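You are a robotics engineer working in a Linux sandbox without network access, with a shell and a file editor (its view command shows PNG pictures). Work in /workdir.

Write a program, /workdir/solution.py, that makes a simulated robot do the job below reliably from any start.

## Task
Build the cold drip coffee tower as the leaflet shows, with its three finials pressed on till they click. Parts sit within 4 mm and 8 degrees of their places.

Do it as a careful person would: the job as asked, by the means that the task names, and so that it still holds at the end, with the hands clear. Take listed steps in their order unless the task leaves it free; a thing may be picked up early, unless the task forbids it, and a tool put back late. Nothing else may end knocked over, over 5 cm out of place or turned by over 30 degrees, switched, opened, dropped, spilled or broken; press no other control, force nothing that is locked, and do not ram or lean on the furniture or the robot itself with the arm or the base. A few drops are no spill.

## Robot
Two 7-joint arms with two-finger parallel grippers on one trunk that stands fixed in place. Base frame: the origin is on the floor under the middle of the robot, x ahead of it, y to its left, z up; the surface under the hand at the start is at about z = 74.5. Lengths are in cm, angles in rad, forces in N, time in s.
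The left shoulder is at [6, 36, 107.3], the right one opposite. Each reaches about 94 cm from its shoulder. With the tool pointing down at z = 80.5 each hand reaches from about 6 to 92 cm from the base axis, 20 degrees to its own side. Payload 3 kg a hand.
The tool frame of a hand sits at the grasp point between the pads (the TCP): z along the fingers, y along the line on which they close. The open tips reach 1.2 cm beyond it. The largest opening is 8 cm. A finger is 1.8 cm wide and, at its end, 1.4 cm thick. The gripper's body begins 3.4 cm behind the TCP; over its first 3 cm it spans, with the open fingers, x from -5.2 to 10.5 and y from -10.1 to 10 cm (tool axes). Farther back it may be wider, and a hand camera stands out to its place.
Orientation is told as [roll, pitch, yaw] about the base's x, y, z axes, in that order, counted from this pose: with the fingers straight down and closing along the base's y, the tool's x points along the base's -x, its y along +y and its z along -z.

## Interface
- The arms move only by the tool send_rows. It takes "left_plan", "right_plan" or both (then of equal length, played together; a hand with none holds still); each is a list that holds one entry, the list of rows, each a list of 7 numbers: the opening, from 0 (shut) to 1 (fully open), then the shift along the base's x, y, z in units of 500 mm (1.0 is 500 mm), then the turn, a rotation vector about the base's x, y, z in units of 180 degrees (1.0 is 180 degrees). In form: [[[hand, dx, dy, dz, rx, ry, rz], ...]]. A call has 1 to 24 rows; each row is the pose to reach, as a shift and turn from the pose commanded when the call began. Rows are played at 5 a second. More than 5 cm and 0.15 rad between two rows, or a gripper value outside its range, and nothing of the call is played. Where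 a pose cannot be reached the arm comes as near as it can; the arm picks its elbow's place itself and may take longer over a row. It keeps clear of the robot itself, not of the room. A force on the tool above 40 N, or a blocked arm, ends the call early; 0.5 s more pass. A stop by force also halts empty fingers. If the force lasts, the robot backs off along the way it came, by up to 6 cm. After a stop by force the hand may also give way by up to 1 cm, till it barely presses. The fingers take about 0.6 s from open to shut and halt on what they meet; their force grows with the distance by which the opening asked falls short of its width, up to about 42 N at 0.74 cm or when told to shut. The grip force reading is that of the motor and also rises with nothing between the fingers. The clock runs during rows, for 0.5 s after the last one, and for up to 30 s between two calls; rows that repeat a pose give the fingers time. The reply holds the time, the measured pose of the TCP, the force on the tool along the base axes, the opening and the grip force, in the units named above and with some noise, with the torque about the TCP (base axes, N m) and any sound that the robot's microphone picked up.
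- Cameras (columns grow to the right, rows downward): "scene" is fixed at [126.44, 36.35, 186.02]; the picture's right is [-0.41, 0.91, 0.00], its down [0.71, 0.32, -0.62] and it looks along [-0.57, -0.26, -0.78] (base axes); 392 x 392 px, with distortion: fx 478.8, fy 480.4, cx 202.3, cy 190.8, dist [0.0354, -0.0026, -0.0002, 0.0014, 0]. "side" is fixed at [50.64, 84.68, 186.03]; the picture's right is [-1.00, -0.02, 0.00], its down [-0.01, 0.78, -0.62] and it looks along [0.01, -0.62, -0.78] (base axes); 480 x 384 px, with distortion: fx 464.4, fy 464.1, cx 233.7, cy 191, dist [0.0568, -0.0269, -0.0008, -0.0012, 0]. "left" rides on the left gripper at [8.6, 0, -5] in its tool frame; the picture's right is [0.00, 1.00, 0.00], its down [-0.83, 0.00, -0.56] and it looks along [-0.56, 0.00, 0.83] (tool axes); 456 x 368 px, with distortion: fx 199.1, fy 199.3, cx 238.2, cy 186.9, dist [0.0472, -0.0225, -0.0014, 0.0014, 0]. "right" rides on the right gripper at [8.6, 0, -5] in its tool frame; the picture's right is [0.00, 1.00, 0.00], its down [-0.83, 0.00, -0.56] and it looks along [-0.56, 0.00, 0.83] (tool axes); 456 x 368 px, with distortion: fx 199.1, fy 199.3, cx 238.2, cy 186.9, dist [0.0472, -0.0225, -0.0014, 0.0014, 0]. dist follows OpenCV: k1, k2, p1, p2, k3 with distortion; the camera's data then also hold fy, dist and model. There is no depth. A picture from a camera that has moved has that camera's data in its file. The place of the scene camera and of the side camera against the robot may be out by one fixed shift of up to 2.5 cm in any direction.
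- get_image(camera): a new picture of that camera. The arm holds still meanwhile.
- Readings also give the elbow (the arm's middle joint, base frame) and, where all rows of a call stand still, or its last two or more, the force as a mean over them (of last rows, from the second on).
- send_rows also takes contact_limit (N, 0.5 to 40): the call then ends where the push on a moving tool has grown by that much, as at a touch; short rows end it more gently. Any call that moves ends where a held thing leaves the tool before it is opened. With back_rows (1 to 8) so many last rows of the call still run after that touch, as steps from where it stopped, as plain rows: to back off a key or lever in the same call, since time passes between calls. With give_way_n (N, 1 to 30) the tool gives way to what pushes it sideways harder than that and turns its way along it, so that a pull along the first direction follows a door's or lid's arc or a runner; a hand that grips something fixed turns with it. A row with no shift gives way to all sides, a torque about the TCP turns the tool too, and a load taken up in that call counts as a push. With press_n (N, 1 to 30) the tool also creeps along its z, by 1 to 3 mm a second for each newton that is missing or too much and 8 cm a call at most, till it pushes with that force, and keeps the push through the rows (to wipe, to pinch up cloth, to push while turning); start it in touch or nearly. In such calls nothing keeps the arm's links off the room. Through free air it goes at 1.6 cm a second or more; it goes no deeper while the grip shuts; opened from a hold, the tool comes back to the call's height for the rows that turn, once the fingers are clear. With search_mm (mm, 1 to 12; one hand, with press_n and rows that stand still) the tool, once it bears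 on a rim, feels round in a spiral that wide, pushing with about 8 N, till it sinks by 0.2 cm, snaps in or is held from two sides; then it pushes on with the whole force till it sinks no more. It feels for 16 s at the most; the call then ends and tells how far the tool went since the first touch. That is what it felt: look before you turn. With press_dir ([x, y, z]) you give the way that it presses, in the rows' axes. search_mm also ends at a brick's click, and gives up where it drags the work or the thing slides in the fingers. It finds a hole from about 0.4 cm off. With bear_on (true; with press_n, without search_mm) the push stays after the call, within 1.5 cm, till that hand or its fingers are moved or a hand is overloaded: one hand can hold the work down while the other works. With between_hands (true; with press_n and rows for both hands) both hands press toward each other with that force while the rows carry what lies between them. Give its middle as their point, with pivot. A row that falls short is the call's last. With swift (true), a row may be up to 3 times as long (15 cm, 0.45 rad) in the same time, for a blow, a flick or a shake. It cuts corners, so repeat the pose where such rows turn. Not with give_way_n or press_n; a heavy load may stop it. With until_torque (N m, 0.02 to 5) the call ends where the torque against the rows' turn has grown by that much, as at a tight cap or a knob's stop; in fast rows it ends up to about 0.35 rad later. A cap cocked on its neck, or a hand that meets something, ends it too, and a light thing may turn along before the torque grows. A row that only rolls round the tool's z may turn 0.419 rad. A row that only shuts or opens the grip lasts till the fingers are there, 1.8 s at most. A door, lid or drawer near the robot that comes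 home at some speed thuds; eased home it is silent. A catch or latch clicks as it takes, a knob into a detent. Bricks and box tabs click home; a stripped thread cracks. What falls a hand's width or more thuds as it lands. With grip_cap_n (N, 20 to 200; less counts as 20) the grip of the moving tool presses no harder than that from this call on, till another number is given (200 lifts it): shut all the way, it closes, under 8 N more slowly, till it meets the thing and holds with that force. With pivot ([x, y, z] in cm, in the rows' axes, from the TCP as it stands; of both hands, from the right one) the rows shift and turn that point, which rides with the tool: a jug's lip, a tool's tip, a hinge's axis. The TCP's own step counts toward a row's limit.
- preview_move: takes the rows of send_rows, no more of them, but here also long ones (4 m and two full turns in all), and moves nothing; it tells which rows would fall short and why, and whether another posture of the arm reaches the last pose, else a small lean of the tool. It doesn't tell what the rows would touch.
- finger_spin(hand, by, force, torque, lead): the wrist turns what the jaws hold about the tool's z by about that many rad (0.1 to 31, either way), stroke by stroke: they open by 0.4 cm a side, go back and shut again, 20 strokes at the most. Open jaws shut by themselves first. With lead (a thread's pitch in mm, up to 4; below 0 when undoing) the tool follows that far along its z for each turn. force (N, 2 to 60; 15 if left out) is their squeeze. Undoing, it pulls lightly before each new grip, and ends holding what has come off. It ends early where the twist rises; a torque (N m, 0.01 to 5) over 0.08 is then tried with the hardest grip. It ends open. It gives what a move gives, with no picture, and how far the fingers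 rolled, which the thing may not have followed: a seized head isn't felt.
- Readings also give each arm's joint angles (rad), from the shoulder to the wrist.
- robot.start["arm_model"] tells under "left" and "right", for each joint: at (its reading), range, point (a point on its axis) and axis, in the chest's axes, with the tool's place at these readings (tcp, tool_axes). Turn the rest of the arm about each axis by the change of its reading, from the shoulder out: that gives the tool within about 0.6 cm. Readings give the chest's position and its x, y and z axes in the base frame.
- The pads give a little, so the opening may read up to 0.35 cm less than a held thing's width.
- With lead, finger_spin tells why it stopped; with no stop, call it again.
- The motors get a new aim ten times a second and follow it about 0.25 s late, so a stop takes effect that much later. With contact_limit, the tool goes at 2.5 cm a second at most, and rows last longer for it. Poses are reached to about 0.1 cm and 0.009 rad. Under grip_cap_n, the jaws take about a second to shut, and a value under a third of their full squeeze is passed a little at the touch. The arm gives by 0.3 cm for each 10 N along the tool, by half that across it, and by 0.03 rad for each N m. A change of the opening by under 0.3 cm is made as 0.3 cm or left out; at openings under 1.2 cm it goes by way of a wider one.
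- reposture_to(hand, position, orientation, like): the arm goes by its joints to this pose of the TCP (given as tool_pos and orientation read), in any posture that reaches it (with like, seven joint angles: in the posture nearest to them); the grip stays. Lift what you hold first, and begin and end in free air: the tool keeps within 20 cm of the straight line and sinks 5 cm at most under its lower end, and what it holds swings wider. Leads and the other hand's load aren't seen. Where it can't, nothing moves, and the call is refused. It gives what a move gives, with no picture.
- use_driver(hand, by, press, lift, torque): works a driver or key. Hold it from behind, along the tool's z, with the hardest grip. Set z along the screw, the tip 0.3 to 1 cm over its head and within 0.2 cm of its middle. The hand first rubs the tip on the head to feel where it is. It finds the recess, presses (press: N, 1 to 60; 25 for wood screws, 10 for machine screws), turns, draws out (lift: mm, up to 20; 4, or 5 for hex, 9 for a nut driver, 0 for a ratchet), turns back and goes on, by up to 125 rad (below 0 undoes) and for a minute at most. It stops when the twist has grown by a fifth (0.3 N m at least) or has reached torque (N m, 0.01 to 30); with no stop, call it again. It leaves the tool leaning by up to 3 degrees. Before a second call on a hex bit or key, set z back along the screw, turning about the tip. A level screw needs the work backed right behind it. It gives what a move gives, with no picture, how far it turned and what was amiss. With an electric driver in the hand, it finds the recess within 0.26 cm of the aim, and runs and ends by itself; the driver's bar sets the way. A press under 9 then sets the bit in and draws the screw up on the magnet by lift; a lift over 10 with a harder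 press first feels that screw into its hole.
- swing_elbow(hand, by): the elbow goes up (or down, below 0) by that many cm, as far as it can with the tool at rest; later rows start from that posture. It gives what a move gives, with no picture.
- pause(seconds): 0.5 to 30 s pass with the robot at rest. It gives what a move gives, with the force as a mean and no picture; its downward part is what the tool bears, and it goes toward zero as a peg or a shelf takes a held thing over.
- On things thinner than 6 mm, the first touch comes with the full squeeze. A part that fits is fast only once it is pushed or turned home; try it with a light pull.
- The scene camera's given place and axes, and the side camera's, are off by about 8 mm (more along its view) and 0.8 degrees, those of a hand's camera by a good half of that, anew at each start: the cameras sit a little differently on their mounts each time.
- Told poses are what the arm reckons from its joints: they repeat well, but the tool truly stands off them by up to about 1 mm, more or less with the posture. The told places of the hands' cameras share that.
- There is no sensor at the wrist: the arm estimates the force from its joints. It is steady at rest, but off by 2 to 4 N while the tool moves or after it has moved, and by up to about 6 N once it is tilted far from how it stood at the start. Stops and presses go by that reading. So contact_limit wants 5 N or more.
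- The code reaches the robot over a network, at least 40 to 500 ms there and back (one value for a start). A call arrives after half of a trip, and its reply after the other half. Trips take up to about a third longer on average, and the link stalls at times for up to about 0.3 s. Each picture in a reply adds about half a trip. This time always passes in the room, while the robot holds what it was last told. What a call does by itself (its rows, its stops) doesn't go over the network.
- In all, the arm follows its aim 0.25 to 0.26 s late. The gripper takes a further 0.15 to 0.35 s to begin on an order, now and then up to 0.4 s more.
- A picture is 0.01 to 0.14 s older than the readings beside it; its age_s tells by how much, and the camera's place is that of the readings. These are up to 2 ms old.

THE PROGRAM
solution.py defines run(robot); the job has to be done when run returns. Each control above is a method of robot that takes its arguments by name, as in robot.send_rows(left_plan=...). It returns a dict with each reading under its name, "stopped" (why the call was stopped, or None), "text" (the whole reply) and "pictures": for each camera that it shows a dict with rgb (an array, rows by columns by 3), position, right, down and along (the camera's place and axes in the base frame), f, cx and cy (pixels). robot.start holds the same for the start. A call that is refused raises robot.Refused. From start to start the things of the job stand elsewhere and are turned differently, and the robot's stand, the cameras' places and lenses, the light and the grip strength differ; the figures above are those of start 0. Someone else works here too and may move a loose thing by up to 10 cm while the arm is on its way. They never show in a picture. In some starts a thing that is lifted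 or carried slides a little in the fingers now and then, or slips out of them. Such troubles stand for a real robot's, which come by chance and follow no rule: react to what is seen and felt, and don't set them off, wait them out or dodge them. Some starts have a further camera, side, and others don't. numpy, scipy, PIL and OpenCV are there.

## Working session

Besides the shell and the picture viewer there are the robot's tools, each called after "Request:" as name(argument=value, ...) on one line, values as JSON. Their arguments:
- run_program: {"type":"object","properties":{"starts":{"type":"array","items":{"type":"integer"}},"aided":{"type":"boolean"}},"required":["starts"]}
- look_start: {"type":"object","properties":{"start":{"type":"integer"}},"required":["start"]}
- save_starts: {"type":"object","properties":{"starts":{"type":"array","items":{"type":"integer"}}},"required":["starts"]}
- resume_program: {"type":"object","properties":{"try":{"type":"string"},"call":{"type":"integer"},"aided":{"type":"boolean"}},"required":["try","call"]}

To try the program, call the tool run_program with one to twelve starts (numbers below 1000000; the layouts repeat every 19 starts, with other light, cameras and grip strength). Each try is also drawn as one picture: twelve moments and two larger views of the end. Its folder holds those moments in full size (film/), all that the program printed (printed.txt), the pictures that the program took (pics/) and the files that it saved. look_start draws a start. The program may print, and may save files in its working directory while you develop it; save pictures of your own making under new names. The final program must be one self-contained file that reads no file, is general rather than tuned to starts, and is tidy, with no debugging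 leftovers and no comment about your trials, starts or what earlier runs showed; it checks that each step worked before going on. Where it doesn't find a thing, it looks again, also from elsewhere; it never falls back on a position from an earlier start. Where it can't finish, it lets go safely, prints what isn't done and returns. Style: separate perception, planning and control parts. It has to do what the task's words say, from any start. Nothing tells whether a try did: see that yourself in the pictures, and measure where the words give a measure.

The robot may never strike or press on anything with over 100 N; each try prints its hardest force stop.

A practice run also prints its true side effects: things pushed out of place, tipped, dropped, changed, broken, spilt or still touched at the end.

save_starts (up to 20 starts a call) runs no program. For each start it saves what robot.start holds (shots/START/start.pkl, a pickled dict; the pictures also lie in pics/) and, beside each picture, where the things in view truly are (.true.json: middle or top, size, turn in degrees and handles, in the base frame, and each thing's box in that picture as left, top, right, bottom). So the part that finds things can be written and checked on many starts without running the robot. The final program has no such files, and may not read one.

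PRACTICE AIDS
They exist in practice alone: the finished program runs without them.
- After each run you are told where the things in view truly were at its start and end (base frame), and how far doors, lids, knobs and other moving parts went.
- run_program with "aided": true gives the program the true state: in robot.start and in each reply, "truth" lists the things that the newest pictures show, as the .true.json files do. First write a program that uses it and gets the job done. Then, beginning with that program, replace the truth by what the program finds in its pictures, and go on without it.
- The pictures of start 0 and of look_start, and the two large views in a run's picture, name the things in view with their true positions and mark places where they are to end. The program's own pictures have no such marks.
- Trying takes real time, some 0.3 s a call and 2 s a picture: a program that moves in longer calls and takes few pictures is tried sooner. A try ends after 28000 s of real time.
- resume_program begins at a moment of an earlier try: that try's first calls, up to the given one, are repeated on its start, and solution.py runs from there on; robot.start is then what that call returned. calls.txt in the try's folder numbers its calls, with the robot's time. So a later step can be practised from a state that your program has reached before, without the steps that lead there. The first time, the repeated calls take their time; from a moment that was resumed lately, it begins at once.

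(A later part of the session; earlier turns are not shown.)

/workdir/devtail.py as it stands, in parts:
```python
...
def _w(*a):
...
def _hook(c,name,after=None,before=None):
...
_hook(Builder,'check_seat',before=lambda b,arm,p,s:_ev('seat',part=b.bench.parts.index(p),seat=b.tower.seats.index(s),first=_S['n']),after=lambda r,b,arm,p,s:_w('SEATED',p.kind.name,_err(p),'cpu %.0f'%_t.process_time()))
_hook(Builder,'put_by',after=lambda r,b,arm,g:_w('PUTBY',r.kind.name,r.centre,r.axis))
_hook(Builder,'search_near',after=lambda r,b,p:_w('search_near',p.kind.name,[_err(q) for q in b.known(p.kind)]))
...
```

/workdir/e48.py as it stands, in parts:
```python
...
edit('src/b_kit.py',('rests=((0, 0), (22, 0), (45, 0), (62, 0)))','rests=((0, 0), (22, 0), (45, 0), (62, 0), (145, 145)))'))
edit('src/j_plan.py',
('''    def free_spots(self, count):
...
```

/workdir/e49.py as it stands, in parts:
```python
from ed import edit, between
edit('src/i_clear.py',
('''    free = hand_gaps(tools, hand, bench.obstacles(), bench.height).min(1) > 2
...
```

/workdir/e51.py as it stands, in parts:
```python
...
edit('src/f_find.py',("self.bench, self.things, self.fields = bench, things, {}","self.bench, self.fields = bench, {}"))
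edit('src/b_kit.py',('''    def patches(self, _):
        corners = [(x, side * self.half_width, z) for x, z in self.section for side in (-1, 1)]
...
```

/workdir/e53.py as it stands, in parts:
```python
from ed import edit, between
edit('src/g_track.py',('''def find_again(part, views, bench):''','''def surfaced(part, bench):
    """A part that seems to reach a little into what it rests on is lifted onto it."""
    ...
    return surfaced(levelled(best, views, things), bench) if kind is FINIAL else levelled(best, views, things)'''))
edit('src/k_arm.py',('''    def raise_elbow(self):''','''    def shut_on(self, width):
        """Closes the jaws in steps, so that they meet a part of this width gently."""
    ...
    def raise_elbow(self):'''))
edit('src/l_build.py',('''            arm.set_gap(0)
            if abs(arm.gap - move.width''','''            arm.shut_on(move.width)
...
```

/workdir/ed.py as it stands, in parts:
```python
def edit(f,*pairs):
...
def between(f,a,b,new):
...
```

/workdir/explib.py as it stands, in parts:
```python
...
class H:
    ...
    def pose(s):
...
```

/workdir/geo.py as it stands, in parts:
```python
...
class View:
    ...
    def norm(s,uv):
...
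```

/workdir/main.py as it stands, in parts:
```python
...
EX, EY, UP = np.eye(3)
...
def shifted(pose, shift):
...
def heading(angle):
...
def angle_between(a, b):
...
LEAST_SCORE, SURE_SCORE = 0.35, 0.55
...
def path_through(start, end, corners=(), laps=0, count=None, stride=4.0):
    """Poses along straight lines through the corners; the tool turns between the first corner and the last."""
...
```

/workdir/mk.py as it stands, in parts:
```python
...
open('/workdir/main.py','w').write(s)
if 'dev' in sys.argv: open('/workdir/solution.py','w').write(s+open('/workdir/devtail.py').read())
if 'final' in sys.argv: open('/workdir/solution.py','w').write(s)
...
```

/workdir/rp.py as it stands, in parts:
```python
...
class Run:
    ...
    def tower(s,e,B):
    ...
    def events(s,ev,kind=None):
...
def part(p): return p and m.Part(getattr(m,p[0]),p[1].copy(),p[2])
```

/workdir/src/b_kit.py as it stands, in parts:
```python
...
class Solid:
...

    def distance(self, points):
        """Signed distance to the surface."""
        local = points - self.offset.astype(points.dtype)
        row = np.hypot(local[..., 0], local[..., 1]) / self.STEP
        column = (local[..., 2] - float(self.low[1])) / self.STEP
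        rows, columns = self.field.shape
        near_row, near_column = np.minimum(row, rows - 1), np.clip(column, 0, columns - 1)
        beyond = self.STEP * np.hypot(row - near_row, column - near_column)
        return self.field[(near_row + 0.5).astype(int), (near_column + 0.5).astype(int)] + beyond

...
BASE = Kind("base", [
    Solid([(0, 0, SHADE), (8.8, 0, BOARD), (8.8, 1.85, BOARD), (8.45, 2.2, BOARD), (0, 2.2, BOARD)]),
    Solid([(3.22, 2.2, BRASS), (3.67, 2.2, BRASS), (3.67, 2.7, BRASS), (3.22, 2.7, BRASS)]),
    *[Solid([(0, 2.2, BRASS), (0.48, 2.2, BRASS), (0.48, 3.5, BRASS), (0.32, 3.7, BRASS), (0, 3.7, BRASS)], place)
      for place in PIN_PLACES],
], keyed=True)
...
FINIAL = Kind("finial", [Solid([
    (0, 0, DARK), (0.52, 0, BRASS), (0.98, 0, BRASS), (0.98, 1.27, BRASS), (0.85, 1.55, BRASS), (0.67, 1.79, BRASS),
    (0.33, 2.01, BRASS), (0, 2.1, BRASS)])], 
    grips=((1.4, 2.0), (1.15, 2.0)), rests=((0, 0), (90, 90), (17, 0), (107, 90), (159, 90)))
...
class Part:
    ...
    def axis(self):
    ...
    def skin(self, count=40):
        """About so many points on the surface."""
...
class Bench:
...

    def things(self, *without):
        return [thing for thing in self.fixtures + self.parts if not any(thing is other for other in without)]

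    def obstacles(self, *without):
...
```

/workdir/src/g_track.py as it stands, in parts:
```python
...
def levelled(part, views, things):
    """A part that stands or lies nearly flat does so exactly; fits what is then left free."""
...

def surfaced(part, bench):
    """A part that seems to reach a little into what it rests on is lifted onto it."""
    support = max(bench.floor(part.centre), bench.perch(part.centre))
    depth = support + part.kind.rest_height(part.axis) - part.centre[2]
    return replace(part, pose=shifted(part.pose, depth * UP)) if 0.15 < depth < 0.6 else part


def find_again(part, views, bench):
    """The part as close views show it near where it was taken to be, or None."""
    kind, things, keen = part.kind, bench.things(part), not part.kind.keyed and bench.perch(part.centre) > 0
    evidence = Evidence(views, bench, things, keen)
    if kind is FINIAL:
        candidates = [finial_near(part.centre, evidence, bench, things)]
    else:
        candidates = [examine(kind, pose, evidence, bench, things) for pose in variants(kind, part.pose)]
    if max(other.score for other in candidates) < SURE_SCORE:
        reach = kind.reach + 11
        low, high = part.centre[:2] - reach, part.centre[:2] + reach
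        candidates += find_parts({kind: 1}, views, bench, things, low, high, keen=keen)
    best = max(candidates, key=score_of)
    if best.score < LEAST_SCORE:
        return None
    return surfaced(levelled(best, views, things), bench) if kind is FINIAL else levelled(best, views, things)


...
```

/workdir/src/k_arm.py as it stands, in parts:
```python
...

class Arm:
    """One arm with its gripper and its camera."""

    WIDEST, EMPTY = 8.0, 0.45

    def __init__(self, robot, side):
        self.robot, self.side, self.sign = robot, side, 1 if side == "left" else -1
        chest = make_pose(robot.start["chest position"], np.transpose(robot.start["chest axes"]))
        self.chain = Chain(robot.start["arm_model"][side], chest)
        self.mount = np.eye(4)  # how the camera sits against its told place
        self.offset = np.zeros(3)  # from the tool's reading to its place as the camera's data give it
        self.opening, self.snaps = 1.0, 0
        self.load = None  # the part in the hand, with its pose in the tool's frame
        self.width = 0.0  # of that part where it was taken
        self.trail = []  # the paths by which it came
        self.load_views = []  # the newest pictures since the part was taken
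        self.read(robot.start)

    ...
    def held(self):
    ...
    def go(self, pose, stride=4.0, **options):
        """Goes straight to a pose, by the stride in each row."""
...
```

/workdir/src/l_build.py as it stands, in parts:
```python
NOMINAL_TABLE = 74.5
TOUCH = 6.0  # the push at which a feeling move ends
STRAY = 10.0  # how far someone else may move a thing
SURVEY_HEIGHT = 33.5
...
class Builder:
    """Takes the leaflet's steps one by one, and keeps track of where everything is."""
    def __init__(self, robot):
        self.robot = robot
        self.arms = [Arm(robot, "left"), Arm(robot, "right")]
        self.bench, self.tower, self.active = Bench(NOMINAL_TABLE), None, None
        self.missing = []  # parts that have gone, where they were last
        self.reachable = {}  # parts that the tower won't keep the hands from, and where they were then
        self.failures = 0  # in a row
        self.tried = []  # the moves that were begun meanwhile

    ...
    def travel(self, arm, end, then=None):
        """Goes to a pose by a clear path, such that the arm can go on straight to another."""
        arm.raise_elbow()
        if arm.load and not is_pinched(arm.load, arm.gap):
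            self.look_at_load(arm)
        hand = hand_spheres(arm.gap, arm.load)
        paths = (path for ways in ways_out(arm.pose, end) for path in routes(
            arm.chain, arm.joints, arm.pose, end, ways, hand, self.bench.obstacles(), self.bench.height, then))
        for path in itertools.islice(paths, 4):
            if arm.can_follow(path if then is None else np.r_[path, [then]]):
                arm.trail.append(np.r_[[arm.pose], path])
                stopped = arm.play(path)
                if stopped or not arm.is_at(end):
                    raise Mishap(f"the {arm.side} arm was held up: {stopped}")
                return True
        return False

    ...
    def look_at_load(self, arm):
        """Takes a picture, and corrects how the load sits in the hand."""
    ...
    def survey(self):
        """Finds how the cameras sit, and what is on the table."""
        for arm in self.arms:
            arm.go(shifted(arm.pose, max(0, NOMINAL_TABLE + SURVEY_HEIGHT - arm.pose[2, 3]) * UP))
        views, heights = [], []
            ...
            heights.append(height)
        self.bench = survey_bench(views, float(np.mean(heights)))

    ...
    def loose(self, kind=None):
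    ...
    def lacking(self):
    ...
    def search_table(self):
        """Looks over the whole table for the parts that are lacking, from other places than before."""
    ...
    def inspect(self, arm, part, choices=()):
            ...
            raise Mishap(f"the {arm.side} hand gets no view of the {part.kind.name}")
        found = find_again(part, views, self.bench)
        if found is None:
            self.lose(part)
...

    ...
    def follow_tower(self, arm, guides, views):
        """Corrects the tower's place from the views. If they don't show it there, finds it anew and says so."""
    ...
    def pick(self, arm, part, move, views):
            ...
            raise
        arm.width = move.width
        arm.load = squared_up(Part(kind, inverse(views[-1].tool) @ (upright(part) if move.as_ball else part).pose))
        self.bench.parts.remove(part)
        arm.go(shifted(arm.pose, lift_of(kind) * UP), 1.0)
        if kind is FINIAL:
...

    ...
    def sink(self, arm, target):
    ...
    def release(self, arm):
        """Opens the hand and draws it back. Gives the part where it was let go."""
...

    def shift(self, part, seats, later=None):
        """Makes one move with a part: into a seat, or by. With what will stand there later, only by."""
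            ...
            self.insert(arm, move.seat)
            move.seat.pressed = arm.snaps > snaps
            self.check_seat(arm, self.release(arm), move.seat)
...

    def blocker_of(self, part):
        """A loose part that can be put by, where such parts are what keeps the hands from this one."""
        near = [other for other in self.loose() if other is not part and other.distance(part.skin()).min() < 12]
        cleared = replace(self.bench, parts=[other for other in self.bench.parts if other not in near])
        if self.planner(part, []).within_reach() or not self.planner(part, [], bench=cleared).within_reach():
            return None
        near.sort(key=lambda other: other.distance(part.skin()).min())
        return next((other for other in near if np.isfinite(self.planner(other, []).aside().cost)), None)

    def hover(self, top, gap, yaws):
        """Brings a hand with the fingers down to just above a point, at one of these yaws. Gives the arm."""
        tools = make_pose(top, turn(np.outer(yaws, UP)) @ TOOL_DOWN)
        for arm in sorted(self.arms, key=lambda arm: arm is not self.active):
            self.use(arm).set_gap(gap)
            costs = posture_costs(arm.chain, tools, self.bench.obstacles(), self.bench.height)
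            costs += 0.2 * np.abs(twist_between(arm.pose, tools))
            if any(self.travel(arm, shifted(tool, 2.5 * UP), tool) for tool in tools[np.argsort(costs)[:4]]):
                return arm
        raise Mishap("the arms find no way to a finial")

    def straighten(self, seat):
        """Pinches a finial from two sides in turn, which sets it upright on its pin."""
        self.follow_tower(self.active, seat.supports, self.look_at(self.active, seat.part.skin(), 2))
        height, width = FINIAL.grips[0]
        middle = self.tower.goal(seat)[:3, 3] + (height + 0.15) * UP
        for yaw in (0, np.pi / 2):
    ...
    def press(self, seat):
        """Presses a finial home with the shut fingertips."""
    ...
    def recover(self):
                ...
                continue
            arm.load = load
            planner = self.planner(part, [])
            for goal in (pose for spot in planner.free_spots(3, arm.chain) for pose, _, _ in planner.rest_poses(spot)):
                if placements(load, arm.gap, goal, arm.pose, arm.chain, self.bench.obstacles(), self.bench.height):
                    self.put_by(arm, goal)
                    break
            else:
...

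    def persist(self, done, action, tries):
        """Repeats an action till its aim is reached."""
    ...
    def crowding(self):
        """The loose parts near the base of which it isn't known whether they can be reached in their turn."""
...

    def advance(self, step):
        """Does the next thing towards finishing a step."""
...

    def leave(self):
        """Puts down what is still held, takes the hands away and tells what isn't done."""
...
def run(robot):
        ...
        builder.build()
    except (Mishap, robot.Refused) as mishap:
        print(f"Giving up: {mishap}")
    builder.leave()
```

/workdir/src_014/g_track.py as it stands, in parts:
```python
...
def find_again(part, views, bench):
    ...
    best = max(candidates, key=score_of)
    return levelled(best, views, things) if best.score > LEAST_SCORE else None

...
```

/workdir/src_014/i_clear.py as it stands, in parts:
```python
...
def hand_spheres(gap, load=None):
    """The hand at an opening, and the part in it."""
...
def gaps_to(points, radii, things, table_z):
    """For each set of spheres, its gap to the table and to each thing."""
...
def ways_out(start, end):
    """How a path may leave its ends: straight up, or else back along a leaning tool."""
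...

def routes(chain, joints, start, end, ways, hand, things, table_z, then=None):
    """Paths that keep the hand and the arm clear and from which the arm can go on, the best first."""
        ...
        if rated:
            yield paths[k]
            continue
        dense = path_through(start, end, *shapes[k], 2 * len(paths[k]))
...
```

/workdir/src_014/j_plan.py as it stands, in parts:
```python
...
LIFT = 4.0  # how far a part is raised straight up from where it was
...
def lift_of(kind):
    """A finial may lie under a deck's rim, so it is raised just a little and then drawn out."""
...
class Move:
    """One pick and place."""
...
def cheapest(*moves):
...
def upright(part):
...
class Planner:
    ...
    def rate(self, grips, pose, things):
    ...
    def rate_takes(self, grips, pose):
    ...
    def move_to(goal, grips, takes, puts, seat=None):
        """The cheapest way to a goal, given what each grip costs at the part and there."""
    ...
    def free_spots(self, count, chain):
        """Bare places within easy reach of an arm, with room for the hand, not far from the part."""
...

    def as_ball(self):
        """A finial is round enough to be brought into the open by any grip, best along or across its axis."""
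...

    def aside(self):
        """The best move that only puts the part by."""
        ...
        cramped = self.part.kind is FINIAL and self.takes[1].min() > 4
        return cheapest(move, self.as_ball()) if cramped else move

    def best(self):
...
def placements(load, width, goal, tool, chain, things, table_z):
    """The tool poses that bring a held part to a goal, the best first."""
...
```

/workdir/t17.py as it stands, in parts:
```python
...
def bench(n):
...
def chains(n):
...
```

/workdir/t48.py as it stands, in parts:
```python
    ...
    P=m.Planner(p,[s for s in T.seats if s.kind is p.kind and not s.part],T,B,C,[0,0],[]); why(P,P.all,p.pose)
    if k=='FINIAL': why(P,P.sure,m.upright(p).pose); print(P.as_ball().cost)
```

View /workdir/v/a.png

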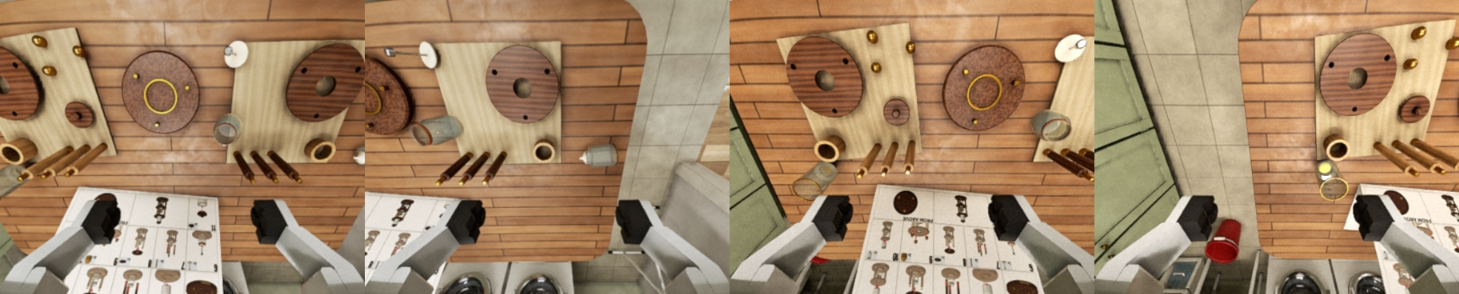

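```bash
cd /workdir && cat > e54.py <<'E'
from ed import edit, between
between('src/g_track.py','def surfaced(part, bench):','def find_again(part','')
edit('src/g_track.py',('''    if best.score < LEAST_SCORE:
        return None
    return surfaced(levelled(best, views, things), bench) if kind is FINIAL else levelled(best, views, things)''','''    return levelled(best, views, things) if best.score > LEAST_SCORE else None'''))
edit('src/i_clear.py',('def routes(chain, joints, start, end, ways, hand, things, table_z, then=None):','def routes(chain, joints, start, end, ways, hand, things, table_z, stride, then=None):'),
 ('            yield paths[k]\n','            yield path_through(start, end, *shapes[k], stride=stride)\n'))
edit('src/b_kit.py',('''    def things(self, *without):''','''    def without(self, parts):
        return replace(self, parts=[part for part in self.parts if part not in parts])

    def things(self, *without):'''),
('''    def distance(self, points):
        """How far these points lie from the tower's axis."""''','''    def take_out(self, part):
        """Frees the part's seat, if it has one. Gives how far it has to rise to come free."""
        for seat in self.seats:
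            if seat.part is part:
                seat.part = None
                return seat.entry + 1.8
        return 0

    def last_in(self):
        """The parts that can be taken out again, in the order for that."""
        filled = [seat for seat in self.seats[:0:-1] if seat.part]
        return [seat.part for seat in itertools.takewhile(lambda seat: not seat.pressed, filled)]

    def distance(self, points):
        """How far these points lie from the tower's axis."""'''))
between('src/j_plan.py','    def as_ball(self):','    def aside(self):','''    def as_ball(self, rise):
        """A finial is round enough to be brought into the open by any grip, best along or across its axis."""
        shifts = np.r_[[0 * UP], 0.4 * heading(np.arange(12) * np.pi / 6)]
        room = gaps_to(self.part.centre + shifts[:, None], [0], self.things, self.bench.height)[:, 1:].min(1)
        ball = shifted(upright(self.part).pose, shifts[np.argmax(np.minimum(room, 1.5))] + rise * UP)
        tools, costs = self.rate_takes(self.sure, ball)
        askew = np.sin(2 * angle_between(tools[..., :3, 1], self.part.axis)) ** 2
        shallow = (tools[..., :3, 3] - self.part.centre)[..., 2] > 0.85
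        takes = tools, costs + 2 * askew + 3 * shallow + self.FAIR_COST + 2
        moves = [self.move_to(goal, self.sure, takes, self.rate(self.sure, goal, self.things)[1].min(2))
                 for goal in map(make_pose, self.free_spots(3, self.chains[np.argmin(costs.min((1, 2)))]))]
        return replace(cheapest(Move(), *moves), as_ball=True)

''')
edit('src/j_plan.py',('cheapest(move, self.as_ball()) if cramped','cheapest(move, self.as_ball(0), self.as_ball(0.25)) if cramped'))
edit('src/k_arm.py',('''class Arm:''','''class Impasse(Exception):
    """The job can't be finished."""


class Arm:'''),
('''        self.width = 0.0  # of that part where it was taken
''','''        self.source = None  # that part as it lay before
        self.width = 0.0  # of that part where it was taken
'''))
edit('src/l_build.py',
('''STRAY = 10.0''','''STRIDE, CARRYING_STRIDE = 4.0, 1.5  # in each row; a part that is dropped at speed would fly or roll far
STRAY = 10.0'''),
('''        hand = hand_spheres(arm.gap, arm.load)
        paths = (path for ways in ways_out(arm.pose, end) for path in routes(
            arm.chain, arm.joints, arm.pose, end, ways, hand, self.bench.obstacles(), self.bench.height, then))''',
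'''        hand, stride = hand_spheres(arm.gap, arm.load), CARRYING_STRIDE if arm.load else STRIDE
        paths = (path for ways in ways_out(arm.pose, end) for path in routes(
            arm.chain, arm.joints, arm.pose, end, ways, hand, self.bench.obstacles(), self.bench.height, stride, then))'''),
('float(np.mean(heights)))','float(np.median([NOMINAL_TABLE, *heights])))'),
('''        self.failures = 0  # in a row
''','''        self.errand = None  # the part for whose sake others are being taken away
        self.vain_searches = 0
        self.failures = 0  # in a row
'''),
('''        found = find_again(part, views, self.bench)
        if found is None:''','''        if self.tower and part in self.tower.parts():
            self.follow_tower(arm, [], views)
            return views
        found = find_again(part, views, self.bench)
        if found is None:'''),
('''        arm.width = move.width
''','''        arm.width, arm.source = move.width, part
'''),
('''        arm.go(shifted(arm.pose, lift_of(kind) * UP), 1.0)''','''        arm.go(shifted(arm.pose, max(lift_of(kind), self.tower.take_out(part)) * UP), 1.0)'''),
('''    def shift(self, part, seats, later=None):''','''    def put_back(self, arm):
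        """Lets the load down again if it is still over the place where it was taken. Tells whether it did."""
        away = arm.held().centre - arm.source.centre
        if np.linalg.norm(away[:2]) > 1 or away[2] > 2 * LIFT or angle_between(arm.held().axis, arm.source.axis) > 0.3:
            return False
        self.sink(arm, shifted(arm.pose, -max(away[2], 0) * UP))
        self.release(arm)
        return True

    def shift(self, part, seats, later=None):'''),
('''            arm.load = load
            planner = self.planner(part, [])
''','''            arm.load = load
            self.look_at_load(arm)
            if self.put_back(arm):
                continue
            planner = self.planner(arm.held(), [])
'''),
('if placements(load, arm.gap, goal','if placements(arm.load, arm.gap, goal'),
)
between('src/l_build.py','    def blocker_of(self, part):','    def hover(self','''    def blocker_of(self, part):
        """The part to put by first, where other parts are what keeps the hands from this one."""
        def within_reach(without):
            return self.planner(part, [], bench=self.bench.without(without)).within_reach()

        def gap(other):
            return other.distance(part.skin()).min()

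        if within_reach([]):
            return None
        near = sorted((other for other in self.loose() if other is not part and gap(other) < 12), key=gap)
        top = self.tower.last_in()[:5]
        if top and not within_reach(near):
            return top[0] if within_reach(near + top) else None
        movable = (other for other in near if np.isfinite(self.planner(other, []).aside().cost))
        return next(movable, None) if within_reach(near) else None

    def fetch(self, part, seats):
        """Moves a part, or first what is in the way."""
        blocker = self.blocker_of(part) if self.failures or part is self.errand else None
        if blocker:
            self.errand = part
        self.shift(*((blocker, []) if blocker else (part, seats)))

''')
between('src/l_build.py','    def advance(self, step):','    def leave(self):','''    def advance(self):
        """Does the next thing towards finishing the first step that isn't."""
        step = next(step for step in self.tower.steps if not self.finished(step))
        kind, free = step[0].kind, [seat for seat in step if not seat.part]
        unpressed = [seat for seat in step if seat.part and kind is FINIAL and not seat.pressed]
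        here = self.active.pose[:3, 3]
        parts = sorted(self.loose(kind), key=lambda part: (round(part.axis[2]), np.linalg.norm(part.centre - here)))
        strays = [part for part in self.loose() if part is self.errand or self.tower.distance(part.centre) < BASE.radius]
        if strays and self.failures < 4:
            self.fetch(strays[0], free if strays[0].kind is kind else [])
        elif unpressed:
            self.press(unpressed[0])
        elif parts:
            self.fetch(parts[self.failures // 2 % len(parts)], free)
        elif self.vain_searches < 3:
            self.search_table()
            self.vain_searches += not self.loose(kind)
        else:
            raise Impasse(f"no {kind.name} is to be found")

    @staticmethod
    def finished(seats):
        return all(seat.part and (seat.pressed or seat.kind is not FINIAL) for seat in seats)

    def build(self):
        self.survey()
        self.persist(lambda: not self.lacking(), self.search_table, 1)
        if not self.persist(lambda: self.tower, self.find_base, 5):
            raise Impasse("the base is not to be found")
        seats = []
        for step in self.tower.steps:
            seats += step
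            self.persist(lambda: not self.crowding(), self.make_room, len(self.crowding()) + 4)
            if not self.persist(lambda: self.finished(seats), self.advance, 14 + 4 * len(step)):
                raise Impasse(f"the tries for the {step[0].kind.name} are used up")

''')
edit('src/l_build.py',('except (Mishap, robot.Refused) as mishap:\n        print(f"Giving up','except (Impasse, Mishap, robot.Refused) as mishap:\n        print(f"Giving up'),
 ('move.seat.pressed = arm.snaps > snaps','move.seat.pressed = part.kind is FINIAL and arm.snaps > snaps'))
edit('devtail.py',("_hook(Builder,'put_by'","_hook(Builder,'put_back',after=lambda r,b,arm:_w('PUTBACK',r))\n_hook(Builder,'blocker_of',after=lambda r,b,p:_w('BLOCKER',p.kind.name,r and r.kind.name))\n_hook(Builder,'put_by'"))
E
python e54.py && python mk.py dev && sed -i 's/P.as_ball().cost/P.as_ball(0).cost,P.as_ball(.25).cost/' t48.py && OMP_NUM_THREADS=1 python t48.py | sed -n '18p'; cat > t52.py <<'E'
from t48 import *
def builder(B,T,C):
    class X: pass
    b=m.Builder.__new__(m.Builder); b.bench=B;b.tower=T;b.tried=[];b.active=None;b.arms=[X(),X()]
    for a,c in zip(b.arms,C): a.chain=c
    return b
if __name__=='__main__':
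  for d,k,n in (('014_start4','LONG_POST',4),('023_start24','STONE',5)):
    R=Run(d); e=R.events('inspect',k)[-1]; B=R.bench(e); T=R.tower(e,B); p=B.parts[e['part']]; C=chains(n); print(p.centre,p.axis)
    b=builder(B,T,C)
    while 1:
        q=b.blocker_of(p)
        if not q: break
        print(q.kind.name,b.planner(q,[]).aside().cost); T.take_out(q); B.parts.remove(q)
    print('then',b.planner(p,[]).aside().cost)
E
OMP_NUM_THREADS=1 python t52.py; grep -n "filter stone\|SEATED grounds" runs/023_start24/dev.txt | cut -c1-140 | sed -n '3,12p'; grep -n "SEATED\|MISHAP" runs/014_start4/dev.txt | cut -c1-100 | sed -n '8,16p'
```

```text
inf inf
[76.4  -1.51 75.56] [0.99 0.11 0.  ]
long post 1.5817309869899816
then 8.565750458962944
[56.53 10.32 80.68] [ 0.12 -0.    0.99]
grounds glass 5.502620772093724
deck 4.636150533240887
then 2.2304427798842617
138:651s c419 p123 PICK filter stone left c3.2 seat lean 17 slant 0
142:667s c429 p125 MISHAP the filter stone slipped out of the left hand
143:680s c443 p129 search_near filter stone []
147:783s c514 p150 inspect filter stone 3 [56.54 10.21 80.75] err[-0.06 -0.29  0.25] t6.6/7 s0.56 moved 0.4
148:783s c514 p150 MISHAP no grip was found for the filter stone
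149:800s c525 p153 inspect filter stone 3 [56.59 10.32 80.62] err[-0.01 -0.18  0.12] t7.1/7 s0.50 moved 0.2
150:800s c525 p153 MISHAP no grip was found for the filter stone
151:821s c536 p156 inspect filter stone 3 [56.57 10.37 80.68] err[-0.03 -0.13  0.18] t7.1/7 s0.50 moved 0.1
152:821s c536 p156 MISHAP no grip was found for the filter stone
153:840s c547 p159 inspect filter stone 3 [56.59 10.32 80.64] err[-0.01 -0.18  0.14] t7.0/7 s0.53 moved 0.1
105:537s c367 p108 SEATED filter stone [58.13  5.92 92.04] err[0.03 0.12 0.04] t0.0/0 s0.65 cpu 77
118:591s c402 p118 SEATED long post [58.36 -0.54 94.8 ] err[ 0.06 -0.04 -0.1 ] t0.0/0 s0.64 cpu 84
132:644s c436 p128 SEATED long post [52.32  8.47 94.8 ] err[ 0.02 -0.13 -0.2 ] t0.0/0 s0.72 cpu 89
140:674s c453 p132 MISHAP the long post slipped out of the right hand
143:707s c476 p138 MISHAP no grip was found for the long post
145:726s c485 p140 MISHAP no grip was found for the long post
147:745s c494 p142 MISHAP no grip was found for the long post
150:772s c504 p144 MISHAP no grip was found for the long post
153:792s c514 p146 MISHAP no grip was found for the long post
```

```bash
cd /workdir; ls; wc -l src/*.py solution.py; ls runs | tail -20
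```

```text
__pycache__
ba.py
cache
cam.py
dev.py
devtail.py
droptail.py
e40.py
e41.py
e42.py
e43.py
e44.py
e45.py
e46.py
e47.py
e48.py
e49.py
e50.py
e51.py
e52.py
e53.py
e54.py
ed.py
explib.py
geo.py
lay.py
lg.sh
main.py
mk.py
mounts.pkl
o1.txt
o2.txt
ph.py
pics
prof.py
rp.py
runs
sheet.py
shots
show.py
solution.py
src
src_013
src_014
src_old
start0
t1.py
t10.py
t11.py
t12.py
t13.py
t14.py
t15.py
t16.py
t17.py
t18.py
t19.py
t2.py
t20.py
t21.py
t22.py
t23.py
t24.py
t25.py
t26.py
t27.py
t28.py
t29.py
t3.py
t30.py
t31.py
t32.py
t33.py
t34.py
t35.py
t36.py
t37.py
t38.py
t39.py
t4.py
t40.py
t41.py
t42.py
t43.py
t44.py
t45.py
t46.py
t47.py
t48.py
t49.py
t5.py
t50.py
t51.py
t52.py
t6.py
t7.py
t8.py
t9.py
u1.py
u2.py
u3.py
u4.py
u5.py
u6.py
up.py
v
xp.py
xtail.py
   100 src/a_head.py
   323 src/b_kit.py
   155 src/c_cam.py
   150 src/d_fit.py
   116 src/e_col.py
   455 src/f_find.py
   157 src/g_track.py
    95 src/h_kin.py
   163 src/i_clear.py
   249 src/j_plan.py
   127 src/k_arm.py
   601 src/l_build.py
  2781 solution.py
  5472 total
022_start0
022_start11
022_start12
022_start13
022_start17
022_start2
022_start4
022_start7
023_start20
023_start22
023_start23
023_start24
023_start25
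023_start27
023_start28
023_start31
023_start33
023_start35
023_start37
023_start38
```

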